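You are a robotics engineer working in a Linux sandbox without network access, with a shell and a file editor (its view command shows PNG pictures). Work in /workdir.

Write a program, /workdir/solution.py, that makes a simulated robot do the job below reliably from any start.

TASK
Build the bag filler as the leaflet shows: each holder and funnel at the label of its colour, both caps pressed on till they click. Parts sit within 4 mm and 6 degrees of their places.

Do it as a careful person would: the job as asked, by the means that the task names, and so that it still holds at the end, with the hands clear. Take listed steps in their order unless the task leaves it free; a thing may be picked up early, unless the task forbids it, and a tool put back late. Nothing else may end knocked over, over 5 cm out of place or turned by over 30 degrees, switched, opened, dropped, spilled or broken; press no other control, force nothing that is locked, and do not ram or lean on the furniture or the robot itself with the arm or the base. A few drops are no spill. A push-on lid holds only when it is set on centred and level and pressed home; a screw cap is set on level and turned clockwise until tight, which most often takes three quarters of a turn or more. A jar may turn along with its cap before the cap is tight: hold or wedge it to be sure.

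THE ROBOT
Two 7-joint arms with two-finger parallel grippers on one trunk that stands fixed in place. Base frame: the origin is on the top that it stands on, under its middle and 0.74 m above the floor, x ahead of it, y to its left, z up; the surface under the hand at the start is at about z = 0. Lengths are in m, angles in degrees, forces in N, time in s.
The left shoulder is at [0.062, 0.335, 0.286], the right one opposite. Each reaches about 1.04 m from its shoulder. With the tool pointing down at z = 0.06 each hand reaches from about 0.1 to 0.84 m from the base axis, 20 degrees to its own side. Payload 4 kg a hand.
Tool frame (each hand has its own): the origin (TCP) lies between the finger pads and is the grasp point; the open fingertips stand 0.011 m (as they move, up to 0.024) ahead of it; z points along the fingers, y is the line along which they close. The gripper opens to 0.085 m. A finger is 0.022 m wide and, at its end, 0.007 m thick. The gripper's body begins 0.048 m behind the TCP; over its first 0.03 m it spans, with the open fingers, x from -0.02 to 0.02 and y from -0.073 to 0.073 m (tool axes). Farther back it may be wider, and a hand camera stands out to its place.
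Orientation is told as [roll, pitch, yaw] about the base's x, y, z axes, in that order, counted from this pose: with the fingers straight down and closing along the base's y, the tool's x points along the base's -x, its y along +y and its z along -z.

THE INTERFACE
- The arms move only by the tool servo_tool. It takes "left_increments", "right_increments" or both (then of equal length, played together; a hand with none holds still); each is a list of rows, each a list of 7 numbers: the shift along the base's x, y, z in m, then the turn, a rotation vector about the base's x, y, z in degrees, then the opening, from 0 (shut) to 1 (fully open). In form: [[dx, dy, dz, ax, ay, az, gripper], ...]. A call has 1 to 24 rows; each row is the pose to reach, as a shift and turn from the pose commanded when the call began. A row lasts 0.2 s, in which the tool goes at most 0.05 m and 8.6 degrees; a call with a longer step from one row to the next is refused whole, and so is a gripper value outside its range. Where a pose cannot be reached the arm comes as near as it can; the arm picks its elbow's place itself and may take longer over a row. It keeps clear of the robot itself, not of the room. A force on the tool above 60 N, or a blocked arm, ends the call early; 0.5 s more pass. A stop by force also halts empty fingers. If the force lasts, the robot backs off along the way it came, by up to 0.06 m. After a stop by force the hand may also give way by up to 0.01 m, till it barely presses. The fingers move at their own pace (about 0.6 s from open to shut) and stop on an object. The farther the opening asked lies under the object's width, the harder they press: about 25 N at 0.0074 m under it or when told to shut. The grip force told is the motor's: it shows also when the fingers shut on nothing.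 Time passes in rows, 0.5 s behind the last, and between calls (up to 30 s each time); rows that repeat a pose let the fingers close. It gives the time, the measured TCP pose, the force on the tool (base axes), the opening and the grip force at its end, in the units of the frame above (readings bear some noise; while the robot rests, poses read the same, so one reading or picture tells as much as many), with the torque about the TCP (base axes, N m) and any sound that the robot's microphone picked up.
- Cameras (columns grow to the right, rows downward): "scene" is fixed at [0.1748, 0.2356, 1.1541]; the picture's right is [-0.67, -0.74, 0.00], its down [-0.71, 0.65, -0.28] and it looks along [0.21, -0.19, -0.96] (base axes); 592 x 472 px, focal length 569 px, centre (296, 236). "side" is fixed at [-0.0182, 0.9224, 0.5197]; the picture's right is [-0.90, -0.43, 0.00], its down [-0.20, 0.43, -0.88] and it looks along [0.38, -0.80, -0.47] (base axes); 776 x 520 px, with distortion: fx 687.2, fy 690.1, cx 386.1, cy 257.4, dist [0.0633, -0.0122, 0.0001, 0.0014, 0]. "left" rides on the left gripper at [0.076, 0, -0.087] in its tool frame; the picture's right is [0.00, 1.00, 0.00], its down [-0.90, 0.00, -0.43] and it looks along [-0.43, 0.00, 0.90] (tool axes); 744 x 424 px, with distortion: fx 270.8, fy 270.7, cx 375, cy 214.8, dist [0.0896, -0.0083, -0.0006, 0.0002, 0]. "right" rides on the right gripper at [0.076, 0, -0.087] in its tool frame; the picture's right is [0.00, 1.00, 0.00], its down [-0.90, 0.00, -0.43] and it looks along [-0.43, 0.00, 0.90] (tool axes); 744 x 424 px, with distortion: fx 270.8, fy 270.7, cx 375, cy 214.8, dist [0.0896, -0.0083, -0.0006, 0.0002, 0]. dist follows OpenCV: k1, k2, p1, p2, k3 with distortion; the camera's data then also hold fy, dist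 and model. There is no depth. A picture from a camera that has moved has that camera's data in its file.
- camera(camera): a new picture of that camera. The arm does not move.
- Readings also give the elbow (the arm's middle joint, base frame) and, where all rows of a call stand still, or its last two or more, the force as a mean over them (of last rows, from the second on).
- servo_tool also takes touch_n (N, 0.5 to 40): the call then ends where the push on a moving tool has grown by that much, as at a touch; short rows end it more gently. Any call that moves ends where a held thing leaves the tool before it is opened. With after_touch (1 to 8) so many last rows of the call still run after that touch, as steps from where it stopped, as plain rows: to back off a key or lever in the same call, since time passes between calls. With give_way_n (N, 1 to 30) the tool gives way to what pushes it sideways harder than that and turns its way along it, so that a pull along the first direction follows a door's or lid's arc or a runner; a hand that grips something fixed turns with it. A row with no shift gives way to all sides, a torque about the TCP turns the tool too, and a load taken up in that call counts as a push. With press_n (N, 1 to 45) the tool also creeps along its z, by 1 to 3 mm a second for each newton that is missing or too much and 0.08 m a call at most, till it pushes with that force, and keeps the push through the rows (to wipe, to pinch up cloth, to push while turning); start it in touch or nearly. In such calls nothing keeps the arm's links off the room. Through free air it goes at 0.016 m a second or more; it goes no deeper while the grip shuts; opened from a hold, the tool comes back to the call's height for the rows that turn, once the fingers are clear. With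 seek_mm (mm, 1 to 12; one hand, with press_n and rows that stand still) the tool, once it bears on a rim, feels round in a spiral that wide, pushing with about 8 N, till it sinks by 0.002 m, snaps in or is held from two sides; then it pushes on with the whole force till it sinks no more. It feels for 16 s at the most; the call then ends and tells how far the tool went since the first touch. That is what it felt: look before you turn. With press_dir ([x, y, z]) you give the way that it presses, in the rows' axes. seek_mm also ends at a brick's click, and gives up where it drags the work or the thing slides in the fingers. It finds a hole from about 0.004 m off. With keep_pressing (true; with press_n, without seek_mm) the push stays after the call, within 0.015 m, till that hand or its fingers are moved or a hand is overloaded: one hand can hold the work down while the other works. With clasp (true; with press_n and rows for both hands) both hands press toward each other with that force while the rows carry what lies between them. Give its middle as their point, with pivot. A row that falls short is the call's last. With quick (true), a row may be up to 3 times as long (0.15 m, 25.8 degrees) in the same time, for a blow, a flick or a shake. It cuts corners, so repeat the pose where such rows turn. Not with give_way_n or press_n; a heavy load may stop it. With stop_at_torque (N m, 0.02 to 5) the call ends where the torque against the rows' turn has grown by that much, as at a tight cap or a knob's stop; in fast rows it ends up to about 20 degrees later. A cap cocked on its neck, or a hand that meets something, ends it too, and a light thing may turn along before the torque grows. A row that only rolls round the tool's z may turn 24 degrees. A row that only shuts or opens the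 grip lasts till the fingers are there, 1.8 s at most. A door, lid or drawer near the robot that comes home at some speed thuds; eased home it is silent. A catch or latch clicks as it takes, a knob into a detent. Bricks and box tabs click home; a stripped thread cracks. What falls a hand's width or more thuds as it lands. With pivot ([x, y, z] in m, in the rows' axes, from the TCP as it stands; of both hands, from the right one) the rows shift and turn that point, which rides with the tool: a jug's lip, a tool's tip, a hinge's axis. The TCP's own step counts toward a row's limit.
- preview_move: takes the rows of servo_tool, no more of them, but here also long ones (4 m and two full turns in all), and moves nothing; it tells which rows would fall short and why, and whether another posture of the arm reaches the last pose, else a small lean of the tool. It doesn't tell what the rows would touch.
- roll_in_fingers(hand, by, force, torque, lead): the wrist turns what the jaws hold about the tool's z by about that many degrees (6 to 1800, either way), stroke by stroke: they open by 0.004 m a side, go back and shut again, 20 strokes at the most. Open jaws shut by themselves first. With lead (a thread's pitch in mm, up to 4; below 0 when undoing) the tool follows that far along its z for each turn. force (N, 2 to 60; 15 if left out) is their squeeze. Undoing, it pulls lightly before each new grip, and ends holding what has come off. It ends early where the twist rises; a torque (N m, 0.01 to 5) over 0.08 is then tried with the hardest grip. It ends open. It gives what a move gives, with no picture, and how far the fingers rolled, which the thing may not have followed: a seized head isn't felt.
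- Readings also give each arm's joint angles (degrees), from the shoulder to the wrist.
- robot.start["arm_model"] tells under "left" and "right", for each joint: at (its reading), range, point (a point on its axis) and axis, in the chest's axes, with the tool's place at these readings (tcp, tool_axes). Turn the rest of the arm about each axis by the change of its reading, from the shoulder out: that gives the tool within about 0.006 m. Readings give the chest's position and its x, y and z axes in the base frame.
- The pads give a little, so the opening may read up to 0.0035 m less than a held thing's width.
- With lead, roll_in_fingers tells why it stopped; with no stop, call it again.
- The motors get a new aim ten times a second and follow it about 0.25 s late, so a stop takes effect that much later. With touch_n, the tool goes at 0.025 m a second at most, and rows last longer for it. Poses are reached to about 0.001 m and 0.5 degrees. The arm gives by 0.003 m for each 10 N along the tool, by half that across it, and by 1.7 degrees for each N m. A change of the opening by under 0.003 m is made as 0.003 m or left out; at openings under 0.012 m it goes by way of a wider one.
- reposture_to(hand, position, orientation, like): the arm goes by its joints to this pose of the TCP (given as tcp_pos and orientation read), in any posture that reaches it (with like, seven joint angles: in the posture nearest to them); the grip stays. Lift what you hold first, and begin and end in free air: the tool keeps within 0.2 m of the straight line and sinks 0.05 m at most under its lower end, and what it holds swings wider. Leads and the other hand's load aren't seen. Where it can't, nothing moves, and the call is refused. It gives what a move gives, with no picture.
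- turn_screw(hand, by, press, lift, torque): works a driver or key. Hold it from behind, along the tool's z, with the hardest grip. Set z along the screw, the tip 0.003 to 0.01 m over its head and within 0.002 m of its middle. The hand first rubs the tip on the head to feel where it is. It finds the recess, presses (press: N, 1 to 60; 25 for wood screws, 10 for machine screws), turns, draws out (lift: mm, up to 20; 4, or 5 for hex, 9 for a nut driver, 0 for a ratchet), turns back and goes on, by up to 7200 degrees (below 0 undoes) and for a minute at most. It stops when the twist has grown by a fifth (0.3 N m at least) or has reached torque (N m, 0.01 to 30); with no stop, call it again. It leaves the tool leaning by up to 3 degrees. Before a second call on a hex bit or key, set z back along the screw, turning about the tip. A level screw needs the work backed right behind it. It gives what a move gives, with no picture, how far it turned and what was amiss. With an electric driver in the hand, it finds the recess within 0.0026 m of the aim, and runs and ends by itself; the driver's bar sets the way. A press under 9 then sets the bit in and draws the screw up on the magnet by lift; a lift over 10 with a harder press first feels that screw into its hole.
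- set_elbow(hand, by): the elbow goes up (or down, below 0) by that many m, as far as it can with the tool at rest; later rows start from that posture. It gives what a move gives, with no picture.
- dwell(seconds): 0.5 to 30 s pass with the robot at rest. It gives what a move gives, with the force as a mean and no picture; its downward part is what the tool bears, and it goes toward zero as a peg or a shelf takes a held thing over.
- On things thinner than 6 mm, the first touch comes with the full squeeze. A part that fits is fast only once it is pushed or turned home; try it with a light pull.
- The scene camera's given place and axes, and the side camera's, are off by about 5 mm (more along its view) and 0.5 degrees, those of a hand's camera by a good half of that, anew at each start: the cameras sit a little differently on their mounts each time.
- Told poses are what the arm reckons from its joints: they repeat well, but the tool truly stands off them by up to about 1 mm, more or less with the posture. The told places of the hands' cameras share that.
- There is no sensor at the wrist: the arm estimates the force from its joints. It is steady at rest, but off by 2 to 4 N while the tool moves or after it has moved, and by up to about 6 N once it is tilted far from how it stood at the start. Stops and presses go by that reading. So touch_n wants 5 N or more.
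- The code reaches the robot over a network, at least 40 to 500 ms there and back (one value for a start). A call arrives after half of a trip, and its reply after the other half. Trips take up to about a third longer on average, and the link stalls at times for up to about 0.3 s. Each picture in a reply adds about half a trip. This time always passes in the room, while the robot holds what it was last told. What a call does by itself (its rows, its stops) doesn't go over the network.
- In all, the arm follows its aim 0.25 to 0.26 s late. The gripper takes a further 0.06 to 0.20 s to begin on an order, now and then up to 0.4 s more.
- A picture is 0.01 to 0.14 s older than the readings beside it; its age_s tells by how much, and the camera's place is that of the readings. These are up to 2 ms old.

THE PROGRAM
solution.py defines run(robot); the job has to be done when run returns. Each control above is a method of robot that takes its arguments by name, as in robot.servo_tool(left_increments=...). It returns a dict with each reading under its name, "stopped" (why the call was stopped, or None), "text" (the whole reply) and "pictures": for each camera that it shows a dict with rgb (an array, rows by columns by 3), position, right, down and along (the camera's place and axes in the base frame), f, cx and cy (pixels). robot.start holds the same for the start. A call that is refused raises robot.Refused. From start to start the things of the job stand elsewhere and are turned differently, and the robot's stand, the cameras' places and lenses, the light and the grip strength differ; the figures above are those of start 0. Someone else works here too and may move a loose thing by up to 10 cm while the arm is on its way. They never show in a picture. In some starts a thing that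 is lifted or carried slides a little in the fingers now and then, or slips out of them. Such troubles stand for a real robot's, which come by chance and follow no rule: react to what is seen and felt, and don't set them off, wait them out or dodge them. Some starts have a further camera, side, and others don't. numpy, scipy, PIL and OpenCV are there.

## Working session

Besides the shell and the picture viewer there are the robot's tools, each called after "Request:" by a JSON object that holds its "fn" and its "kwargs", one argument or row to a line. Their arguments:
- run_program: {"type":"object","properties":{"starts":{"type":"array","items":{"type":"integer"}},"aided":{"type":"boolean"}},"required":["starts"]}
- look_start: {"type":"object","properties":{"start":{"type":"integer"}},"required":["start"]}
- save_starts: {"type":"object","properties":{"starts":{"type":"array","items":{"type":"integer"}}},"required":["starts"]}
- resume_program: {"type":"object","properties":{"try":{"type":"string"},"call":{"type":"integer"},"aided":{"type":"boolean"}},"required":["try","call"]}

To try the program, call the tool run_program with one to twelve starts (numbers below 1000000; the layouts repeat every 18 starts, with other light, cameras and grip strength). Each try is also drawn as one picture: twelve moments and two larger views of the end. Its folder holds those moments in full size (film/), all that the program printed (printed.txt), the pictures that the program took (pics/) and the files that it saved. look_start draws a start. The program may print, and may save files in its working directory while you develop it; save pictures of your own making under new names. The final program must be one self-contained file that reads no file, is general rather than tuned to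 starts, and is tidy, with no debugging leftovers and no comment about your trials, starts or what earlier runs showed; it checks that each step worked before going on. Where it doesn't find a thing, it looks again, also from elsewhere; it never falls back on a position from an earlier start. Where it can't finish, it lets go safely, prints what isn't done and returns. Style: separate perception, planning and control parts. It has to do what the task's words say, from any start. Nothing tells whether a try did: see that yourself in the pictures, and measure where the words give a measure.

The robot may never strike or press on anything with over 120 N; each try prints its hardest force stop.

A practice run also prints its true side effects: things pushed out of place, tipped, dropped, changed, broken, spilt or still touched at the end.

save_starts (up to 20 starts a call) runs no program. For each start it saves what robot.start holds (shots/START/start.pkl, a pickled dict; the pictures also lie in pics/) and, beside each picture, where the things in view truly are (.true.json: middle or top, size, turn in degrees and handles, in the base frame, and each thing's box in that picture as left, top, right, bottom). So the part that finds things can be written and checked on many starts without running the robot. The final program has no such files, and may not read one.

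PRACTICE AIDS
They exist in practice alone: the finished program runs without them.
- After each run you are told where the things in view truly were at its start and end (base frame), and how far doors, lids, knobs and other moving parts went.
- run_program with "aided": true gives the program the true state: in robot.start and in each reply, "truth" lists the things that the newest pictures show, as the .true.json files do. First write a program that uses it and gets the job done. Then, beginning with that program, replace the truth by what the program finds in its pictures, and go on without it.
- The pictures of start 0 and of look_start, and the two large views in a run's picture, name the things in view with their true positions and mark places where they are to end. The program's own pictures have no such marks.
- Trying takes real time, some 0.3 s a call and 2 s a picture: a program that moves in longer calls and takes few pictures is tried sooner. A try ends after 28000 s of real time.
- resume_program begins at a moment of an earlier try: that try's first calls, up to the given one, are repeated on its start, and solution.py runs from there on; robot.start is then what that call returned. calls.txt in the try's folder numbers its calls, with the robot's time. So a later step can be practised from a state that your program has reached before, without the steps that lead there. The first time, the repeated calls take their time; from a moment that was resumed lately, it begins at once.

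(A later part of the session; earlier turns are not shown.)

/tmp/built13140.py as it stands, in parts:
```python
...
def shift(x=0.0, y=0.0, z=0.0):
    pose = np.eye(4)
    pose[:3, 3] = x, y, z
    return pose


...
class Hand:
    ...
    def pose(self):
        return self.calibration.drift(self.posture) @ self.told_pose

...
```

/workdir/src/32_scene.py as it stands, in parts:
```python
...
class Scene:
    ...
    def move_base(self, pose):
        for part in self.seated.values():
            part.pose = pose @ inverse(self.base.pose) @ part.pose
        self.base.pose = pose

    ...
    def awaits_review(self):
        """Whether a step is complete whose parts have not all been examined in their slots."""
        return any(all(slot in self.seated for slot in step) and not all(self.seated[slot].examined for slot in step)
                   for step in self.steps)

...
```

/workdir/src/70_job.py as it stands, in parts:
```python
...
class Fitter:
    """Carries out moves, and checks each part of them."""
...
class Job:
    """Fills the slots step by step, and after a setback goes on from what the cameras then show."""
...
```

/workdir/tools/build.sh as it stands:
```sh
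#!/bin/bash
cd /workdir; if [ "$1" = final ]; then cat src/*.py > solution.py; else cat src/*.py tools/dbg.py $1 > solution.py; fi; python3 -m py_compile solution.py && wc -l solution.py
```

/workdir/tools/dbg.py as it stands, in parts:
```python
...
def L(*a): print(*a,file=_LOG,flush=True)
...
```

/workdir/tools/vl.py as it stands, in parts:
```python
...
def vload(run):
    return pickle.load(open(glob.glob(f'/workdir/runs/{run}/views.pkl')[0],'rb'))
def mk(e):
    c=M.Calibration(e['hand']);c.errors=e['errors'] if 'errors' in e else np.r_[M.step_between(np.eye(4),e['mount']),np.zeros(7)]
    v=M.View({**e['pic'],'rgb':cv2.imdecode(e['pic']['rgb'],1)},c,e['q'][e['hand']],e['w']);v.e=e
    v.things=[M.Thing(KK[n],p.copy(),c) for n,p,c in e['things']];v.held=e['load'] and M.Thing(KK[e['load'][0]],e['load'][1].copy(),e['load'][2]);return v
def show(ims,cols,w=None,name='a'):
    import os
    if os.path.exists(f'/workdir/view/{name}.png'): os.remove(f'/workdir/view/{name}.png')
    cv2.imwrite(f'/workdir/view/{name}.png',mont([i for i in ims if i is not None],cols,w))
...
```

```bash
cd /workdir; grep -h "^BASE\|^SLID" runs/038_start*/log.txt; cat > tools/slide.py <<'EOF'

_PLAN={0:(0.096,0),2:(-0.08,0),3:(0.025,0),5:(0.08,0),7:(0.03,0.06),9:(-0.08,0),12:(0.05,0)}
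_tr=Fitter.take
def _tr2(s,hand,stance):
    _tr(s,hand,stance)
_adv=Job.advance
def _adv2(s,chance,detour):
    sc=s.scout.scene;n=len(sc.seated)
    if n in _PLAN and not sc.awaits_review():
        d=_PLAN.pop(n);sc.move_base(sc.base.pose@shift(*d));L('HOOK belief shifted',n,d);print('hook',n,d)
    _adv(s,chance,detour)
Job.advance=_adv2
EOF
tools/build.sh tools/slide.py
```

```text
BASE moved 0.1 mm 0.1 deg doubted False 18 views  cpu 2
BASE moved 0.0 mm 0.0 deg doubted False 24 views  cpu 4
BASE moved 0.0 mm 0.0 deg doubted False 28 views  cpu 3
BASE moved 0.0 mm 0.0 deg doubted False 4 views  cpu 1
BASE moved 1.0 mm 0.4 deg doubted False 4 views  cpu 2
BASE moved 0.6 mm 0.1 deg doubted False 4 views  cpu 2
BASE moved 0.0 mm 0.0 deg doubted False 4 views  cpu 2
BASE moved 0.0 mm 0.0 deg doubted False 4 views  cpu 1
BASE moved 0.0 mm 0.0 deg doubted False 4 views  cpu 2
BASE moved 0.0 mm 0.0 deg doubted False 4 views  cpu 2
BASE moved 0.1 mm 0.1 deg doubted False 18 views  cpu 2
BASE moved 0.0 mm 0.0 deg doubted False 24 views  cpu 3
BASE moved 0.0 mm 0.0 deg doubted False 32 views  cpu 3
BASE moved 1.2 mm 0.2 deg doubted False 4 views  cpu 2
BASE moved 0.4 mm 0.1 deg doubted False 4 views  cpu 2
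BASE moved 0.7 mm 0.1 deg doubted False 4 views  cpu 2
BASE moved 0.0 mm 0.0 deg doubted False 4 views  cpu 1
BASE moved 0.0 mm 0.0 deg doubted False 4 views  cpu 1
BASE moved 0.0 mm 0.0 deg doubted False 4 views  cpu 1
BASE moved 0.0 mm 0.0 deg doubted False 4 views  cpu 1
BASE moved 0.0 mm 0.0 deg doubted False 4 views  cpu 1
2906 solution.py
```

Request:
{"fn": "run_program", "kwargs": {
  "starts": [55,57]
}}

```text
start 55: the program ran to its end; ended at 2850 s after 1052 calls; force stops 0; side effects: none; picture: runs/039_start55/film.png
truly, at the start (base frame, m): filler base middle [0.284, 0.156, 0.013], turned 34.0 degrees; upright middle [0.385, 0.581, 0.078], turned -83.0 degrees; upright middle [0.393, 0.506, 0.078], turned -83.0 degrees; funnel deck middle [0.336, 0.394, 0.021], turned 7.0 degrees; red bag holder middle [0.193, -0.261, 0.034], turned -113.0 degrees; red funnel middle [0.432, -0.172, 0.05], turned -90.0 degrees; stopper middle [0.415, -0.237, 0.047], turned -36.0 degrees; yellow bag holder middle [0.264, -0.046, 0.034], turned 25.0 degrees; yellow funnel middle [0.321, -0.305, 0.05], turned 42.0 degrees; stopper middle [0.491, -0.322, 0.039], turned -127.0 degrees; green bag holder middle [0.218, -0.157, 0.034], turned -47.0 degrees; green funnel middle [0.439, -0.044, 0.05], turned 126.0 degrees; stopper middle [0.497, -0.122, 0.047], turned -148.0 degrees; locking cap middle [0.224, 0.598, 0.018], turned -47.0 degrees; locking cap middle [0.191, 0.516, 0.018], turned 112.0 degrees; funnel board middle [0.337, -0.172, 0.012], turned -90.0 degrees
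truly, at the end (base frame, m): filler base middle [0.284, 0.156, 0.013], turned 34.0 degrees; upright middle [0.17, 0.079, 0.076], turned -146.0 degrees; upright middle [0.399, 0.233, 0.076], turned -146.0 degrees; funnel deck middle [0.284, 0.156, 0.129], turned 34.0 degrees; red bag holder middle [0.218, 0.111, 0.044], turned 35.0 degrees; red funnel middle [0.432, -0.172, 0.05], turned -90.0 degrees; stopper middle [0.415, -0.237, 0.047], turned -36.0 degrees; yellow bag holder middle [0.284, 0.156, 0.044], turned 34.0 degrees; yellow funnel middle [0.321, -0.305, 0.05], turned 42.0 degrees; stopper middle [0.491, -0.322, 0.039], turned -127.0 degrees; green bag holder middle [0.351, 0.201, 0.044], turned 34.0 degrees; green funnel middle [0.439, -0.044, 0.05], turned 126.0 degrees; stopper middle [0.497, -0.122, 0.047], turned -148.0 degrees; locking cap middle [0.398, 0.233, 0.145], turned -117.0 degrees; locking cap middle [0.17, 0.078, 0.145], turned 146.0 degrees; filler frame board middle [0.326, 0.479, 0.011], turned -83.0 degrees
hook 0 (0.096, 0)
Setback: the place for the yellow holder is not where it was.
hook 2 (-0.08, 0)
Setback: the place for the green holder is not where it was.
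Setback: the holder isn't between the fingers.
hook 3 (0.025, 0)
Setback: the place for the second upright is not where it was.
hook 5 (0.08, 0)
Setback: something near the deck seems to have been moved.
Setback: the cap doesn't sit right in its place.
hook 7 (0.03, 0.06)
Setback: something near the cap seems to have been moved.
Setback: the cap would not click on.
Setback: the cap would not click on.
Setback: the cap would not click on.
Setback: the cap has slipped out of the left hand.
Setback: the cap doesn't sit right in its place.
Giving up: there have been too many setbacks in a row.
Not in place: first cap, red funnel, yellow funnel, green funnel, stopper of the red funnel, stopper of the yellow funnel, stopper of the green funnel.
calls 1052 views 280 cpu 1286 real 2232 MB 500

start 57: the program ran to its end; ended at 2943 s after 1255 calls; force stops 1, the hardest at 66 N; side effects: none; picture: runs/039_start57/film.png
truly, at the start (base frame, m): filler base middle [0.288, 0.03, 0.013], turned -172.0 degrees; upright middle [0.377, 0.477, 0.078], turned -85.0 degrees; upright middle [0.384, 0.403, 0.078], turned -85.0 degrees; funnel deck middle [0.324, 0.292, 0.021], turned 5.0 degrees; red bag holder middle [0.191, -0.335, 0.034], turned 23.0 degrees; red funnel middle [0.486, -0.236, 0.05], turned -126.0 degrees; stopper middle [0.272, -0.152, 0.047], turned -3.0 degrees; yellow bag holder middle [0.212, -0.167, 0.034], turned -86.0 degrees; yellow funnel middle [0.48, -0.34, 0.05], turned -12.0 degrees; stopper middle [0.405, -0.319, 0.047], turned -114.0 degrees; green bag holder middle [0.231, -0.24, 0.034], turned 76.0 degrees; green funnel middle [0.368, -0.153, 0.05], turned 108.0 degrees; stopper middle [0.218, -0.464, 0.013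], turned 37.0 degrees; locking cap middle [0.208, 0.491, 0.018], turned -160.0 degrees; locking cap middle [0.19, 0.406, 0.018], turned -13.0 degrees; filler leaflet middle [0.612, 0.086, 0.133], turned -89.0 degrees
truly, at the end (base frame, m): filler base middle [0.282, 0.016, 0.013], turned -177.0 degrees; upright middle [0.145, 0.007, 0.076], turned 3.0 degrees; upright middle [0.42, 0.024, 0.076], turned -176.0 degrees; funnel deck middle [0.282, 0.015, 0.129], turned -177.0 degrees; red bag holder middle [0.362, 0.02, 0.044], turned 4.0 degrees; red funnel middle [0.362, 0.021, 0.132], turned -87.0 degrees; stopper middle [0.283, 0.016, 0.16], turned 4.0 degrees; yellow bag holder middle [0.283, 0.016, 0.044], turned 4.0 degrees; yellow funnel middle [0.283, 0.016, 0.132], turned 49.0 degrees; stopper middle [0.362, 0.021, 0.16], turned -64.0 degrees; green bag holder middle [0.203, 0.011, 0.044], turned 3.0 degrees; green funnel middle [0.203, 0.011, 0.132], turned 143.0 degrees; stopper middle [0.203, 0.011, 0.16], turned 132.0 degrees; locking cap middle [0.145, 0.007, 0.144], turned 9.0 degrees; locking cap middle [0.42, 0.024, 0.144], turned 145.0 degrees; funnel board middle [0.327, -0.248, 0.012], turned -86.0 degrees
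hook 0 (0.096, 0)
Setback: the place for the yellow holder is not where it was.
Setback: the holder isn't between the fingers.
hook 2 (-0.08, 0)
Setback: the place for the red holder is not where it was.
hook 3 (0.025, 0)
Setback: the place for the first upright is not where it was.
Setback: the left arm has met something.
hook 5 (0.08, 0)
Setback: the place for the deck is not where it was.
Setback: the cap has slipped out of the right hand.
hook 7 (0.03, 0.06)
Setback: the place for the first cap is not where it was.
Setback: something near the holder seems to have been moved.
Setback: the cap doesn't sit right in its place.
hook 9 (-0.08, 0)
Setback: the place for the red funnel is not where it was.
hook 12 (0.05, 0)
Setback: the place for the stopper of the red funnel is not where it was.
The bag filler is built.
calls 1255 views 289 cpu 802 real 1944 MB 362
```

```bash
cd /workdir; cat tools/lg.sh; awk '/HOOK belief shifted 5/{f=1} f' runs/039_start55/log.txt | grep -v "^   [0-9]* \(servo\|repos\|LOOK\)\|lowered\|followed" | cut -c1-260 | head -130
```

```text
#!/bin/bash
# condensed log of the setbacks of a run: lg.sh 019_start3
grep "SHOVE\|SETBACK\|IDENT\|REVISE\|NOTICE\|DROPPED\|PLAN.*-> \[" /workdir/runs/$1/log.txt | tail -n +${2:-2} | sed 's/ MB [0-9]* real [0-9]*//; s/np.True_/T/g; s/np.False_/F/g; s/ views//; s/gone \[\] //; s/missing \[\]//; s/new \[\] //' | grep -v "^REVISE [0-9]* cpu [0-9]* $" | cut -c1-${3:-170}
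HOOK belief shifted 5 (0.08, 0)
PLAN call 445  deck [0.337 0.394 0.021] -> deck left grip 0 tilts 0/0 cpu 0 MB 407 real 665
NOTICE [('holder', [0.417, 0.246, 0.044], '')]
SETBACK something near the deck seems to have been moved
BASE moved 80.2 mm 0.1 deg doubted False 4 views  cpu 1
REVISE 4 views cpu 2 gone [] new [] missing []
PLAN call 468  deck [0.337 0.395 0.021] -> deck left grip 0 tilts 0/0 cpu 0 MB 407 real 688
      inhand deck 0.67 moved [0.0, 0.6, -0.2] 0.1 
      inhand deck 0.7 moved [0.0, 0.5, -0.2] 0.1 
      inhand deck 0.74 moved [0.1, 0.2, -0.2] 0.1 
BASE moved 0.0 mm 0.0 deg doubted False 4 views  cpu 1
REVISE 4 views cpu 2 gone [] new [] missing []
REVIEW deck 0.2/0 sup 0.73 
PLAN call 511 black cap [0.192 0.516 0.018] -> second cap left grip 1 tilts 15/15 cpu 2 MB 407 real 741
      inhand cap 0.86 moved [-1.1, 0.8, -0.4] 3.4 
      inhand cap 0.86 moved [-1.8, 1.1, -0.5] 3.2 
SETBACK the cap doesn't sit right in its place
IDENT cap False 4 views [0.399 0.234 0.148] sup 0.01  cpu 2
BASE moved 0.6 mm 0.1 deg doubted False 4 views  cpu 1
REVIEW cap 3.3/5 sup 0.36 
REVIEW cap 6.5/7 sup 0.05 
REVISE 4 views cpu 4 gone [] new [('cap', [0.478, 0.281, 0.012], 0.63, '', False)] missing []
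IDENT cap True 4 views [0.478 0.281 0.012] sup 0.60  cpu 4
BASE moved 0.1 mm 0.0 deg doubted False 8 views  cpu 2
REVISE 8 views cpu 3 gone [] new [] missing []
PLAN call 567 black cap [0.225 0.599 0.018] -> second cap left grip 0 tilts 0/0 cpu 1 MB 407 real 814
      inhand cap 0.78 moved [-2.5, 0.9, -3.3] 0.7 
      inhand cap 0.61 moved [0.3, -0.0, -0.2] 0.0 
NOTICE [('holder', [0.351, 0.201, 0.044], '')]
BASE moved 0.0 mm 0.0 deg doubted False 4 views  cpu 1
REVISE 4 views cpu 2 gone [] new [] missing []
REVIEW cap 1.1/1 sup 0.76 
HOOK belief shifted 7 (0.03, 0.06)
PLAN call 606 black cap [0.478 0.281 0.012] -> first cap left grip 4 tilts 30/60 cpu 1 MB 407 real 856
NOTICE [('upright', [0.39, 0.3, 0.076], '')]
SETBACK something near the cap seems to have been moved
BASE moved 0.0 mm 0.0 deg doubted True 4 views  cpu 2
REVIEW deck 2.6/3 sup 0.22 
REVIEW upright 0.8/3 sup 0.02 
REVIEW upright 3.5/11 sup 0.00 
REVIEW holder 8.2/14 sup 0.00 
REVIEW holder 5.0/5 sup 0.00 
REVIEW holder 0.8/1 sup 0.00 
REVIEW cap 11.0/26 sup 0.07 
REVIEW cap 4.2/11 sup 0.24 
REVISE 4 views cpu 158 gone ['holder', 'holder', 'holder', 'upright', 'upright', 'deck', 'cap'] new [('deck', [0.285, 0.156, 0.129], 0.74, '', True), ('upright', [0.203, 0.082, 0.063], 0.62, '', True), ('upright', [0.184, 0.044, 0.03], 0.3, '', True), ('holder
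IDENT deck True 4 views [0.285 0.156 0.13 ] sup 0.69  cpu 1
IDENT upright False 4 views [0.22  0.086 0.004] sup 0.36  cpu 63
IDENT upright False 4 views [0.192 0.073 0.008] sup 0.29  cpu 70
IDENT holder True 4 views [0.285 0.156 0.045] sup 0.62  cpu 4
IDENT cap False 0 views [0.098 0.376 0.012] sup 0.00  cpu 0
BASE moved 0.0 mm 0.0 deg doubted True 20 views  cpu 3
REVIEW upright 9.2/6 sup 0.01 
REVIEW upright 12.7/9 sup 0.01 
REVIEW holder 8.2/15 sup 0.00 
REVIEW cap 7.7/16 sup 0.01 
REVIEW cap 1.1/6 sup 0.14 
REVISE 20 views cpu 245 gone ['holder'] new [('upright', [0.077, 0.486, 0.122], 0.53, '', True), ('upright', [0.399, 0.233, 0.07], 0.53, '', np.True_), ('holder', [0.227, 0.093, 0.023], 0.5, '', np.True_), ('cap', [0.399, 0.233, 0.145], 0.67, '', True)] missin
SWUNG 92 mm left [-154.1, -17.7, -56.8, 136.5, -18.7, 56.8, -83.7] pred [-170.0, -29.0, -59.0, 137.0, -28.0, 64.0, -65.0] from [-151.4, -11.7, -48.6, 137.3, -14.8, 60.6, -16.3]
IDENT upright False 4 views [0.077 0.486 0.122] sup 0.00  cpu 90
IDENT upright True 4 views [0.399 0.233 0.078] sup 0.59  cpu 2
IDENT holder True 4 views [0.226 0.096 0.03 ] sup 0.56  cpu 30
IDENT cap True 4 views [0.399 0.233 0.145] sup 0.62  cpu 1
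BASE moved 66.7 mm 0.1 deg doubted False 36 views  cpu 8
REVIEW upright 0.5/0 sup 0.64 
REVISE 36 views cpu 11 gone [] new [('upright', [0.17, 0.079, 0.076], 0.64, '', True)] missing []
IDENT upright True 4 views [0.17  0.079 0.078] sup 0.59  cpu 2
BASE moved 0.0 mm 0.0 deg doubted False 40 views  cpu 4
REVISE 40 views cpu 5 gone [] new [] missing []
IDENT holder True 4 views [0.359 0.196 0.021] sup 0.53  cpu 22
BASE moved 0.0 mm 0.0 deg doubted False 44 views  cpu 5
REVISE 44 views cpu 5 gone [] new [] missing []
PLAN call 744 SHOVE holder [0.226 0.096 0.03 ] left tilt 55 [-12.5, -21.7] cpu 7
IDENT holder True 4 views [0.228 0.094 0.04 ] sup 0.57  cpu 24
BASE moved 0.0 mm 0.0 deg doubted False 4 views  cpu 1
REVISE 4 views cpu 1 gone [] new [] missing []
PLAN call 768 SHOVE holder [0.228 0.094 0.04 ] left tilt 40 [-29.8, -111.1] cpu 7
SWUNG 70 mm left [87.1, 69.6, 77.8, 82.9, -37.2, 105.3, -124.1] pred [88.0, 79.0, 93.0, 83.0, -45.0, 114.0, -114.0] from [114.3, 39.0, 116.3, 130.1, -44.3, 79.0, -53.1]
IDENT holder False 4 views [ 0.197 -0.017  0.037] sup 0.00  cpu 25
BASE moved 0.0 mm 0.0 deg doubted False 4 views  cpu 1
REVIEW holder 0.2/1 sup 0.80 
REVIEW holder 0.3/0 sup 0.80 
REVISE 4 views cpu 2 gone ['holder'] new [('holder', [0.218, 0.111, 0.044], 0.8, '', True), ('holder', [0.351, 0.201, 0.044], 0.8, '', True)] missing []
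IDENT holder True 4 views [0.218 0.111 0.046] sup 0.60  cpu 4
SWUNG 37 mm left [72.6, 59.7, 115.9, 128.1, -57.9, 96.2, -44.1] pred [70.0, 65.0, 120.0, 128.0, -59.0, 104.0, -40.0] from [71.3, 53.2, 98.9, 114.8, -49.2, 91.1, 22.3]
IDENT holder True 4 views [0.352 0.201 0.044] sup 0.56  cpu 3
BASE moved 0.1 mm 0.0 deg doubted False 12 views  cpu 2
REVISE 12 views cpu 3 gone [] new [] missing []
SETBACK the cap would not click on
SWUNG 34 mm left [68.5, 56.4, 112.4, 116.3, -59.1, 97.2, -59.7] pred [66.0, 62.0, 117.0, 116.0, -61.0, 104.0, -56.0] from [67.5, 46.9, 97.4, 109.2, -44.9, 91.9, 12.1]
IDENT cap True 4 views [0.399 0.233 0.144] sup 0.70  cpu 1
BASE moved 0.3 mm 0.2 deg doubted False 4 views  cpu 1
REVISE 4 views cpu 2 gone [] new [] missing []
SETBACK the cap would not click on
IDENT cap True 4 views [0.399 0.233 0.144] sup 0.68  cpu 1
BASE moved 0.1 mm 0.0 deg doubted False 4 views  cpu 1
REVISE 4 views cpu 2 gone [] new [] missing []
SETBACK the cap would not click on
BASE moved 0.4 mm 0.1 deg doubted False 18 views  cpu 5
REVIEW cap 9.7/2 sup 0.02 
REVIEW cap 3.1/2 sup 0.71 
REVISE 18 views cpu 40 gone [] new [('cap', [0.399, 0.233, 0.145], 0.71, '', True), ('cap', [0.478, 0.281, 0.012], 0.55, '', np.True_)] missing []
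IDENT cap True 4 views [0.399 0.233 0.144] sup 0.68  cpu 1
IDENT cap True 4 views [0.478 0.281 0.012] sup 0.57  cpu 3
BASE moved 0.0 mm 0.0 deg doubted False 26 views  cpu 5
REVISE 26 views cpu 5 gone [] new [] missing []
PLAN call 944 black cap [0.478 0.281 0.012] -> [0.42  0.384 0.02 ] left grip 2 tilts 2/2 cpu 4 MB 500 real 2070
      inhand cap 0.8 moved [-3.7, 0.6, -4.0] 0.8 
IDENT cap True 4 views [0.423 0.384 0.02 ] sup 0.60  cpu 3
BASE moved 0.0 mm 0.0 deg doubted False 4 views  cpu 1
REVISE 4 views cpu 1 gone [] new [] missing []
PLAN call 971 black cap [0.423 0.384 0.02 ] -> [0.42  0.384 0.018] left grip 4 tilts 29/60 cpu 3 MB 500 real 2104
SETBACK the cap has slipped out of the left hand
BASE moved 0.0 mm 0.0 deg doubted False 3 views  cpu 1
REVISE 3 views cpu 17 gone [] new [('cap', [0.441, 0.242, 0.005], 0.46, '', np.True_)] missing []
SWUNG 38 mm left [36.3, 33.6, 17.8, 100.1, 3.8, 50.8, -136.0] pred [26.0, 33.0, 3.0, 100.0, 14.0, 52.0, -145.0] from [-0.9, 21.0, -6.8, 105.2, 3.7, 46.6, -100.5]
IDENT cap False 4 views [0.438 0.242 0.003] sup 0.35  cpu 6
BASE moved 0.0 mm 0.0 deg doubted False 7 views  cpu 2
REVISE 7 views cpu 13 gone [] new [('cap', [0.417, 0.419, 0.019], 0.63, '', False)] missing []
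IDENT cap True 4 views [0.417 0.418 0.019] sup 0.59  cpu 3
BASE moved 0.0 mm 0.0 deg doubted False 11 views  cpu 2
REVISE 11 views cpu 2 gone [] new [] missing []
PLAN call 1025 black cap [0.417 0.418 0.019] -> first cap left grip 1 tilts 30/60 cpu 1 MB 500 real 2204
SWUNG 46 mm left [62.5, 47.7, 45.1, 99.2, -35.0, 107.8, 4.2] pred [70.0, 54.0, 59.0, 99.0, -38.0, 115.0, 14.0] from [61.4, 50.1, 77.1, 112.6, -35.9, 101.8, 7.8]
      inhand cap 0.62 moved [0.2, 0.4, 1.4] 0.0 
      inhand cap 0.35 moved [0.2, 0.4, 1.2] 0.0 
SETBACK the cap doesn't sit right in its place
```

```bash
cd /workdir; awk '/PLAN call 511/{f=1} /IDENT cap False/{if(f)exit} f' runs/039_start55/log.txt | cut -c1-220 | head -50; echo ......; grep -n "would not click" runs/039_start55/log.txt
```

```text
PLAN call 511 black cap [0.192 0.516 0.018] -> second cap left grip 1 tilts 15/15 cpu 2 MB 407 real 741
   512 servo r 24  t1236 [252.4, -358.8, 292.0] F [2.3, 0.1, -1.5] w 56.2  
   513 servo r 5  t1238 [258.1, -381.7, 270.5] F [0.8, 1.2, -0.4] w 56.2  
   514 servo l 7  t1240 [204.8, 535.7, 103.8] F [-0.1, -1.0, 0.9] w 78.1  
   515 servo l 2  t1241 [204.9, 535.7, 103.7] F [-0.2, -1.2, 1.0] w 43.2  
   516 LOOK l view 137 take
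      followed cap 0.64 moved [0.2, 0.1, -0.0] 0.0 
   517 servo l 2  t1243 [204.9, 535.7, 103.7] F [-0.2, -1.0, 0.9] w 43.2  
   518 servo l 15 {'touch_n': 6.0} t1246 [194.9, 520.1, 36.1] F [0.4, 0.4, -0.7] w 43.2  
   519 LOOK l view 138 _grasp
      followed cap 0.66 moved [-0.5, -0.3, -0.0] 0.0 
   520 servo l 2  t1248 [195.0, 520.2, 36.1] F [0.4, 0.3, -0.7] w 22.7  
   521 servo l 5 {'touch_n': 12.0} t1250 [194.9, 520.6, 48.7] F [0.0, 0.0, -0.2] w 22.7  
   522 servo l 3  t1251 [194.9, 519.8, 76.5] F [0.4, 0.7, -1.1] w 22.7  
      lowered mean z 133 -> 113 26 31
   523 servo l 13  t1255 [349.4, 409.8, 81.7] F [-0.9, 0.6, -0.8] w 22.7  
   524 repos l 0  t1257 [349.6, 410.1, 82.6] F [-0.8, -0.6, 0.4] w 22.7  
   525 servo l 11  t1260 [422.6, 307.5, 90.5] F [-0.9, -1.3, 0.5] w 22.7  
   526 repos l 0  t1262 [423.8, 307.7, 90.9] F [-0.7, -0.2, 0.0] w 22.7  
   527 servo l 8  t1264 [436.2, 271.5, 173.1] F [-0.4, 0.2, -0.7] w 22.7  
   528 repos l 0  t1265 [436.2, 271.6, 172.9] F [0.0, 0.0, 0.8] w 22.7  
   529 servo l 4  t1266 [418.4, 243.4, 198.6] F [-0.5, 0.4, -0.2] w 22.7  
   530 repos l 0  t1268 [418.8, 243.3, 198.8] F [-0.2, 0.2, -0.1] w 22.7  
   531 servo l 3  t1269 [404.0, 232.4, 206.9] F [-0.2, -0.3, 0.2] w 22.7  
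   532 LOOK l view 139 _lined_up
      inhand cap 0.86 moved [-1.1, 0.8, -0.4] 3.4 
      followed base 0.64 moved [-0.4, 0.2, 0.1] 0.1 
   533 servo l 3  t1272 [406.0, 231.7, 180.2] F [-0.2, 0.9, -0.5] w 22.7  
   534 LOOK l view 140 _lined_up
      inhand cap 0.86 moved [-1.8, 1.1, -0.5] 3.2 
      followed base 0.65 moved [-0.3, 0.2, 0.0] 0.1 
   535 servo l 2  t1274 [406.8, 231.5, 180.6] F [-0.5, 0.5, -0.8] w 22.7  
   536 servo l 13 {'touch_n': 6.0} t1276 [407.4, 231.2, 173.9] F [-0.3, 1.1, -0.3] w 22.7 TOUCH 
   537 servo l 10 {'press_n': 9, 'press_dir': [0, 0, -1], 'seek_mm': 3} t1281 [408.6, 230.5, 166.4] F [0.2, 0.4, 1.7] w 22.3 it sank and bears again, or is held from two sides {'the left tool went since the first touch':
   538 servo l 2  t1282 [408.6, 230.7, 166.4] F [0.1, 0.3, 1.3] w 22.3  
   539 servo l 2  t1284 [408.6, 230.6, 166.4] F [-0.3, 0.5, 1.0] w 43.2  {'heard': 'thud'}
   540 servo l 5 {'touch_n': 12.0} t1286 [413.3, 229.2, 186.3] F [0.1, -0.2, -0.7] w 43.2  
   541 servo l 4  t1287 [426.3, 226.8, 234.6] F [0.0, -0.2, -1.4] w 43.2  
   542 LOOK l view 141 confirm
      followed cap 0.01 moved [3.2, 5.3, -0.3] 0.1 
SETBACK the cap doesn't sit right in its place
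   543 servo l 24  t1293 [416.0, 246.0, 220.7] F [0.6, -1.4, 1.2] w 43.2  
   544 LOOK l view 142 views_from
   545 servo l 16  t1297 [387.7, 251.8, 220.9] F [1.2, -0.3, -0.3] w 43.2  
   546 LOOK l view 143 views_from
   547 servo l 17  t1302 [379.9, 223.1, 220.6] F [1.4, -0.4, 0.2] w 43.2  
   548 LOOK l view 144 views_from
   549 servo l 16  t1306 [406.9, 214.5, 220.9] F [1.0, -1.8, 0.7] w 43.2  
   550 LOOK l view 145 views_from
......
1098:SETBACK the cap would not click on
1121:SETBACK the cap would not click on
1143:SETBACK the cap would not click on
```

```bash
cd /workdir; n=$(grep -n "would not click" runs/039_start55/log.txt | head -1 | cut -d: -f1); sed -n "$((n-12)),$((n+1))p" runs/039_start55/log.txt | cut -c1-220; echo ....; tail -32 runs/039_start55/log.txt | cut -c1-220; echo; echo 57....; n=$(grep -n "has met something" runs/039_start57/log.txt | head -1 | cut -d: -f1); sed -n "$((n-22)),$((n+3))p" runs/039_start57/log.txt | cut -c1-220
```

```text
BASE moved 0.1 mm 0.0 deg doubted False 12 views  cpu 2
REVISE 12 views cpu 3 gone [] new [] missing []
   822 servo l 22  t2279 [399.0, 232.9, 257.3] F [2.7, -0.2, -0.4] w 0.0  
   823 servo l 2  t2280 [399.0, 233.0, 257.1] F [2.6, -0.1, -0.4] w 0.0  
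   824 servo l 5  t2282 [399.0, 234.1, 186.2] F [2.0, -0.1, 1.2] w 0.0  
   825 servo l 9 {'touch_n': 6.0} t2284 [398.4, 233.7, 178.5] F [1.7, 0.9, 1.7] w 0.0 TOUCH 
   826 servo l 10 {'press_n': 24, 'press_dir': [0, 0, -1]} t2286 [400.6, 234.4, 178.3] F [0.2, 2.1, 24.1] w 0.0  
   827 servo l 4  t2288 [399.1, 234.0, 178.4] F [2.5, 0.2, 6.6] w 0.0  
   828 servo l 10 {'press_n': 40, 'press_dir': [0, 0, -1]} t2290 [402.2, 235.6, 178.0] F [-0.7, 2.3, 41.0] w 0.0  
   829 servo l 6  t2292 [399.6, 234.5, 178.4] F [2.2, 0.3, 11.2] w 0.0  
   830 servo l 5  t2294 [397.1, 233.0, 253.0] F [1.7, -0.5, -0.1] w 0.0  
   831 servo l 2  t2295 [399.3, 233.7, 256.8] F [1.6, -0.2, -1.2] w 0.0  
SETBACK the cap would not click on
   832 servo l 23  t2301 [417.4, 245.6, 216.3] F [2.4, -1.1, 1.2] w 0.0  
....
   1030 servo l 19 {'touch_n': 6.0} t2807 [414.8, 409.7, 36.6] F [0.6, -0.7, 0.5] w 42.8  
   1031 LOOK l view 276 _grasp
      followed cap 0.59 moved [-0.3, -0.3, -0.0] 1.8 
   1032 servo l 2  t2810 [414.9, 409.5, 36.6] F [0.7, -0.7, 0.4] w 22.3  
   1033 servo l 5 {'touch_n': 12.0} t2811 [414.9, 409.9, 48.3] F [0.8, -1.0, -0.3] w 22.3  
   1034 servo l 3  t2812 [415.4, 409.1, 76.8] F [0.1, -1.2, -0.5] w 22.3  
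      lowered mean z 154 -> 142 49 58
   1035 servo l 24  t2819 [253.5, 191.1, 183.0] F [-0.7, 0.3, -0.4] w 22.7  
   1036 servo l 10  t2822 [198.1, 84.6, 197.3] F [-1.8, 0.1, -0.7] w 22.7  
SWUNG 46 mm left [62.5, 47.7, 45.1, 99.2, -35.0, 107.8, 4.2] pred [70.0, 54.0, 59.0, 99.0, -38.0, 115.0, 14.0] from [61.4, 50.1, 77.1, 112.6, -35.9, 101.8, 7.8]
   1037 repos l 0  t2823 [197.8, 84.5, 197.1] F [-1.4, 1.0, 0.0] w 22.7  
   1038 servo l 2  t2824 [187.5, 75.4, 197.2] F [-4.1, 1.6, 0.8] w 22.7  
   1039 LOOK l view 277 _lined_up
      inhand cap 0.62 moved [0.2, 0.4, 1.4] 0.0 
      followed base 0.73 moved [-2.3, 1.3, 0.1] 0.8 
   1040 servo l 3  t2826 [186.3, 75.1, 169.6] F [-2.8, 1.7, -0.2] w 22.7  
   1041 LOOK l view 278 _lined_up
      inhand cap 0.35 moved [0.2, 0.4, 1.2] 0.0 
      followed base 0.69 moved [0.5, -0.2, 0.1] 0.1 
   1042 servo l 2  t2829 [187.2, 75.8, 170.6] F [-2.7, 1.7, -0.1] w 22.7  
   1043 servo l 13 {'touch_n': 6.0} t2832 [187.3, 75.1, 155.8] F [-3.6, 1.3, 1.2] w 22.7 TOUCH 
   1044 servo l 2  t2833 [187.3, 75.1, 155.7] F [-3.6, 1.3, 0.5] w 42.5  
   1045 servo l 6 {'touch_n': 12.0} t2835 [204.1, 72.1, 165.8] F [-3.8, 0.8, -0.1] w 42.5  
   1046 servo l 4  t2836 [246.4, 63.6, 190.5] F [-2.5, 1.5, -0.1] w 42.5  
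   1047 LOOK l view 279 confirm
      followed cap 0.36 moved [-1.0, 0.2, -0.2] 0.2 
SETBACK the cap doesn't sit right in its place
   1048 servo l 15  t2841 [349.9, 188.7, 250.2] F [0.6, -0.2, 0.3] w 42.5  
   1049 repos l 0  t2843 [350.1, 188.5, 250.4] F [1.2, 0.5, -0.1] w 42.5  
   1050 servo l 10  t2846 [259.1, 438.8, 265.2] F [2.7, -1.0, -0.6] w 42.5  
   1051 repos l 0  t2848 [259.4, 438.6, 265.1] F [2.5, -0.9, -0.2] w 42.5  
   1052 servo l 5  t2850 [162.5, 505.9, 270.3] F [1.3, -0.7, -1.3] w 42.5  

57....
   315 LOOK l view 83 confirm
      followed upright 0.81 moved [0.2, -0.2, 0.1] 0.4 
PLAN call 315 brown upright [0.376 0.478 0.078] -> second upright left grip 0 tilts 0/0 cpu 0 MB 325 real 468
   316 servo l 16  t739 [375.0, 478.5, 199.3] F [-0.7, -1.1, -0.3] w 32.0  
   317 servo l 2  t740 [375.1, 478.1, 199.3] F [0.4, -0.7, -0.1] w 32.0  
   318 LOOK l view 84 take
      followed upright 0.8 moved [-0.3, -0.3, 0.0] 0.2 
   319 servo l 2  t742 [376.2, 477.7, 200.1] F [0.5, 0.3, -0.2] w 32.0  
   320 servo l 16 {'touch_n': 6.0} t746 [375.3, 477.4, 129.6] F [-0.2, -0.2, -0.1] w 32.0  
   321 LOOK l view 85 _grasp
      followed upright 0.8 moved [0.1, -0.1, 0.0] 0.1 
   322 servo l 2  t748 [375.3, 477.4, 129.8] F [-0.2, -0.1, 0.2] w 12.0  
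   323 servo l 5 {'touch_n': 12.0} t749 [375.8, 477.2, 141.4] F [-1.1, -0.7, -0.3] w 12.0  
   324 servo l 3  t750 [375.8, 478.0, 170.0] F [-0.7, 0.4, -1.2] w 12.0  
      lowered mean z 192 -> 184 29 31
   325 servo l 24  t757 [301.8, 129.0, 176.6] F [0.8, 0.4, -0.3] w 9.9  
   326 servo l 15  t761 [151.0, 9.2, 177.7] F [0.9, 0.7, 0.2] w 9.9  
   327 LOOK l view 86 _lined_up
      inhand upright 0.31 moved [-0.0, 0.2, 0.1] 0.1 
      followed base 0.79 moved [0.7, -0.5, -0.1] 0.1 
   328 servo l 3  t764 [150.7, 7.1, 168.3] F [-2.3, 4.0, 34.4] w 9.9  
   329 servo l 2  t765 [152.3, 10.2, 168.3] F [-0.3, 1.0, 13.2] w 9.9  
SETBACK the left arm has met something
   330 servo l 8 {'touch_n': 12.0} t768 [152.1, 11.5, 192.7] F [-0.2, -0.5, -0.4] w 9.9  
      lowered mean z 185 -> 172 35 42
   331 servo l 24  t774 [373.6, 240.6, 174.1] F [-0.7, -1.5, 0.1] w 9.9  
```

```bash
cd /workdir; grep -n "FINGERTIPS_OVER_CAP\|PRESS_RUN" src/*.py; cat src/60_hand.py; for f in runs/03[2589]*/log.txt; do grep -B1 -A1 "'press_n': 24" $f | grep -v "^--" | awk '{for(i=1;i<=NF;i++) if($i ~ /^\[/){z=$(i+2); if($(i+3)=="F"){printf "%s(%s) ", z, $(i+6)}}; if($0~/click/) printf "CLICK "; if(NR%3==0) printf "| "}' | tr -d ']'; echo; done
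```

```text
src/50_plan.py:40:PRESS_RUN = 0.008
src/50_plan.py:41:FINGERTIPS_OVER_CAP = Grip(shift(z=CAP.shape.high[2] + PRESS_RUN + fingertip_lead(0)) @ TOOL_DOWN, 0.0)
src/70_job.py:297:            stance = next(filter(None, (planner.stance(name, FINGERTIPS_OVER_CAP, cap, 10) for name in names)), None)
src/70_job.py:308:        hand.feel(shift(z=-2 * PRESS_RUN) @ stance.tool, 0.002, TOUCH)
src/70_job.py:312:        height = hand.pose[2, 3] - (seated.pose @ FINGERTIPS_OVER_CAP.tool)[2, 3] + PRESS_RUN


# ======================================================================================================
# Control: one hand
# ======================================================================================================

class Setback(Exception):
    """A step did not work out; the job looks again, at the place if one is given, and goes on from what it sees."""

    def __init__(self, reason, place=None):
        super().__init__(reason)
        self.place = place


class Defeat(Exception):
    """The job can't be finished."""


@dataclass
class Load:
    """What a hand holds, how it holds it now, and the stance in which it took it."""
    thing: Thing
    grip: Grip
    origin: Stance


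class Link:
    """The robot, and its newest readings."""

    def __init__(self, robot):
        self.robot, self.readings = robot, robot.start

    def call(self, control, **arguments):
        self.readings = getattr(self.robot, control)(**arguments)
        return self.readings


class Hand:
    """One arm with its gripper. The aim is the pose last commanded, from which the robot counts its rows.
    Told poses are as the robot reckons them; all others are set right by the calibration."""

    EMPTY_ROW, LOADED_ROW, ROW_DEGREES, MOST_ROWS = 0.036, 0.018, 6.5, 23
    GIVE = np.array([0.00015, 0.00015, 0.0003])

    def __init__(self, link, name):
        self.link, self.name, self.arm, self.calibration = link, name, Kinematics(name), Calibration(name)
        self.told_aim, self.asked_opening = self.told_pose, FULL_OPENING
        self.load, self.snapped, self.chance = None, False, np.random.default_rng(0)

    def read(self, what):
        return self.link.readings[f"{self.name}_{what}"]

    @property
    def told_pose(self):
        pose = shift(*self.read("tcp_pos"))
        pose[:3, :3] = Rotation.from_euler("xyz", self.read("orientation"), degrees=True).as_matrix()
        return pose @ TOOL_DOWN

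    @property
    def pose(self):
        return self.calibration.drift(self.posture) @ self.told_pose

    @property
    def aim(self):
        return self.calibration.drift(self.posture) @ self.told_aim

    @property
    def posture(self):
        return np.array(self.read("joint angles"))

    @property
    def opening(self):
        return self.read("grip_width")

    @property
    def force(self):
        return np.linalg.norm(self.read("force"))

    def is_at(self, goal, metres=0.004, degrees=2.0):
        return are_near(self.pose, goal, metres, degrees)

    def view(self, picture):
        return View(picture, self.calibration, self.posture, self.opening)

    def _call(self, control, told_goal, **arguments):
        """Makes a call that ends at the goal unless it is stopped; gives the reason of a stop, or ''."""
        reply = self.link.call(control, **arguments)
        stopped = reply["stopped"] or ""
        reached = not stopped and are_near(self.told_pose, told_goal, 0.002, 1.0)
        self.told_aim = nudged(told_goal, (0.2 if reached else 1) * step_between(told_goal, self.told_pose))
        self.snapped |= any(sound in str(reply.get("heard")) for sound in ("snap", "click"))
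        if self.load and self.opening < self.load.grip.width - 0.0055:
            name, self.load = self.load.thing.kind.name, None
            raise Setback(f"the {name} has slipped out of the {self.name} hand", self.pose[:3, 3])
        return stopped

    def servo(self, poses, **options):
        """Takes the tool through the poses, one row each."""
        grip = float(np.clip(self.asked_opening / FULL_OPENING, 0, 1))
        told = inverse(self.calibration.drift(self.posture)) @ np.array(poses)
        steps = [step_between(self.told_aim, pose) for pose in told]
        rows = [[*step[:3].tolist(), *np.degrees(step[3:]).tolist(), grip] for step in steps]
        return self._call("servo_tool", told[-1], **{f"{self.name}_increments": rows}, **options)

    def glide(self, poses, **options):
        """Takes the tool through any number of poses, and brings it to rest."""
        for first in range(0, len(poses), self.MOST_ROWS):
            piece = list(poses[first:first + self.MOST_ROWS])
            stopped = self.servo(piece + piece[-1:], **options)
            if stopped:
                return stopped
        return ""

    def feel(self, goal, row, newtons):
        """Takes the tool straight towards the goal till it meets that much force; whether it did."""
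        return bool(self.glide(pose_line(self.aim, goal, row, 2.0), touch_n=newtons))

    def move(self, goal):
        """Takes the tool straight to the goal, through free air."""
        start, force = self.aim, self.force
        for _ in range(3):
            self._mind(self.glide(pose_line(self.aim, goal, 0.02, 4.0)), start)
            if self.is_at(goal, 0.002, 1.0):
                return
            self._mind("pushed back" if self.force > force + 7 else "", start)
        raise Setback(f"the {self.name} hand doesn't get where it should")

    def _mind(self, stopped, came_from):
        """Backs off from whatever has stopped the arm in free air."""
        if stopped and "left the tool" not in stopped:
            place = self.pose[:3, 3]
            self.glide(pose_line(self.aim, came_from, 0.01, 2.0)[:3])
            raise Setback(f"the {self.name} arm has met something", place)

    def press(self, newtons, **options):
        """Pushes down with that force, then eases off where the tool has got to."""
        self.servo([self.aim] * 10, press_n=newtons, press_dir=[0, 0, -1], **options)
        self.told_aim = self.told_pose @ shift(*-self.GIVE * (self.read("force") @ self.told_pose[:3, :3]))
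        self.glide(pose_line(self.aim, self.pose, 0.003, 2.0))

    def set_opening(self, opening):
        self.asked_opening = opening
        self.servo([self.aim] * 2)

    def reposture(self, posture):
        """Takes the arm to the posture by its joints; whether the robot would."""
        start, goal = self.aim, self.arm.tool(posture)
        angles = Rotation.from_matrix((goal @ TOOL_DOWN)[:3, :3]).as_euler("xyz", degrees=True)
        try:
            self._mind(self._call("reposture_to", goal, hand=self.name, position=goal[:3, 3].tolist(),
                                  orientation=angles.tolist(), like=posture.tolist()), start)
        except self.link.robot.Refused:
            return False
        return True

    def _rows_along(self, route):
        """The tool poses of a route, thinned out to what the arm covers in one row each."""
        metres = self.LOADED_ROW if self.load else self.EMPTY_ROW
        poses = [pose for a, b in itertools.pairwise([self.aim, *self.arm.chain(route)[0]])
                 for pose in pose_line(a, b, metres / 3, self.ROW_DEGREES / 3)]
        rows = [self.aim]
        for pose, following in itertools.pairwise(poses):
            if not are_near(rows[-1], following, metres, self.ROW_DEGREES):
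                rows.append(pose)
        return rows[1:] + poses[-1:]

    def _run(self, space, route, arrived):
        """Runs a route, putting the elbow back on it where it has drifted, till it ends or the arm falls short."""
        done = 0
        while done < len(route):
            count = space.safe_drift(self.posture, route[done:])
            if count:
                done += count
                rows = [self.aim, *self._rows_along(route[done - count:done])]
                stopped = self.glide(rows[1:])
                self._mind(stopped, rows[max(np.argmin([apart(row, self.pose)[0] for row in rows]) - 2, 0)])
                if stopped:
                    return
            else:
                ahead = range(min(done + 10, len(route)), done, -1)
                done = next((end for end in ahead if space.passable(self.posture, route[end - 1])), done + 1)
            kept = arrived() if done == len(route) else np.abs(self.posture - route[done - 1]).max() <= POSTURE_PLAY
            if not (kept and count) and not self.reposture(route[done - 1]):
                return

    def travel(self, space, goal, onward=()):
        """Goes to a pose (or a posture) through free air, ending so that the onward poses can be reached."""
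        def arrived():
            if np.ndim(goal) == 1:
                return np.abs(self.arm.links(self.posture)[1] - self.arm.links(goal)[1]).max() < 0.04
            return self.is_at(goal) and space.lead_on(self.posture, onward, space.LEAST_LINK_GAP, 0)[0]

        for attempt in range(4):
            if arrived():
                return True
            route = space.route(self.posture, goal, onward, self.chance)
            if route is not None:
                self._run(space, space.lowered(self.posture, route) if self.load else route, arrived)
            elif attempt:
                return False
        return arrived()
178.7(2.5) 178.6(23.5) 178.6(6.8) | 178.0(2.2) 176.8(24.7) 177.0(5.8) | 
178.3(3.9) 176.8(24.3) 177.1(2.8) | 177.9(2.8) 176.5(24.1) 176.6(12.5) | 
178.9(0.7) 178.7(24.0) 178.8(10.3) | 178.9(1.5) 177.2(24.0) 177.5(8.6) | 
178.6(1.6) 177.3(24.9) 177.4(5.7) | 178.6(1.8) 177.2(22.8) 177.4(5.3) | 
178.4(2.3) 178.3(23.8) 178.3(6.5) | 178.4(3.0) 178.1(23.6) 178.3(11.5) | 

178.5(2.0) 178.2(24.6) 178.6(5.9) | 178.6(2.5) 178.1(23.6) 178.5(8.9) | 
178.4(1.1) 178.5(23.1) 178.4(11.1) | 

178.4(3.0) 178.0(23.2) 178.4(7.3) | 178.3(0.6) 177.1(22.4) 177.2(12.1) | 
178.5(4.0) 177.0(24.3) 178.6(0.8) | 178.4(1.8) 177.2(22.5) 177.3(10.2) | 
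178.4(2.3) 176.8(22.9) 176.9(10.8) | 178.2(1.3) 176.9(22.6) 177.4(3.7) | 
179.1(0.9) 178.7(24.5) 179.0(7.6) | 178.5(1.7) 178.3(24.1) 178.4(6.6) | 178.6(0.4) 178.3(25.0) 178.5(7.9) | 178.5(0.2) 178.3(25.0) 178.5(8.3) | 178.6(0.6) 178.2(23.8) 178.1(10.2) | 
178.6(1.8) 177.3(23.3) 177.3(6.8) | 178.5(1.3) 177.3(23.5) 177.3(13.9) | 178.7(2.0) 177.3(25.4) 177.5(3.7) | 
```

```bash
cd /workdir/tools; export OMP_NUM_THREADS=1; cat > t_b.py <<'EOF'
from vl import *
E=vload('039_start57');F=vload('039_start55')
ims=[]
for e in (E[85],E[86],F[139],F[140],F[277],F[279]):
    v=mk(e);ims.append(cv2.cvtColor(v.rgb,cv2.COLOR_RGB2BGR) if False else v.rgb[...,::-1].copy())
show(ims,2)
EOF
python3 t_b.py; n=$(grep -n "has met something" ../runs/039_start57/log.txt | head -1 | cut -d: -f1); sed -n "$((n+1)),$((n+22))p" ../runs/039_start57/log.txt | cut -c1-200
```

```text
   330 servo l 8 {'touch_n': 12.0} t768 [152.1, 11.5, 192.7] F [-0.2, -0.5, -0.4] w 9.9  
      lowered mean z 185 -> 172 35 42
   331 servo l 24  t774 [373.6, 240.6, 174.1] F [-0.7, -1.5, 0.1] w 9.9  
   332 servo l 17  t778 [374.6, 478.0, 169.1] F [-0.2, -0.5, -1.4] w 9.9  
   333 LOOK l view 87 _lined_up
      inhand upright 0.28 moved [0.9, 0.1, -0.5] 0.1 
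   334 servo l 3  t780 [377.8, 478.7, 164.4] F [-1.5, -1.7, 6.6] w 9.9 the force on the tool passed its limit at 66 N (the readings are from after the stop) 
   335 servo l 2  t781 [375.4, 478.3, 168.3] F [0.0, 0.2, -0.7] w 9.9  
SETBACK the left arm has met something
      lowered mean z 189 -> 182 3 4
   336 servo l 3  t783 [375.1, 477.7, 199.3] F [0.1, -0.1, -1.0] w 9.9  
   337 servo l 24 {'touch_n': 6.0} t785 [375.1, 478.0, 164.3] F [-0.2, 0.7, 0.4] w 9.9 TOUCH 
   338 servo l 2  t787 [375.2, 478.0, 164.2] F [0.3, 0.5, -0.3] w 32.0  
   339 servo l 5 {'touch_n': 12.0} t788 [374.9, 477.5, 184.6] F [-1.0, -0.2, 0.2] w 32.0  
   340 servo l 4  t790 [374.7, 478.2, 234.6] F [-1.0, -1.5, -0.4] w 32.0  
   341 servo l 24  t796 [163.4, 52.5, 162.6] F [0.8, 1.3, 0.6] w 32.0  
   342 servo l 4  t797 [135.3, -2.3, 153.3] F [0.2, -0.1, -0.1] w 32.0  
   343 LOOK l view 88 views_from
   344 servo l 14  t801 [156.0, -9.0, 153.2] F [-1.1, -0.7, -0.4] w 32.0  
   345 LOOK l view 89 views_from
   346 servo l 14  t805 [168.1, 7.3, 152.7] F [1.0, -0.5, 0.5] w 32.0  
   347 LOOK l view 90 views_from
```

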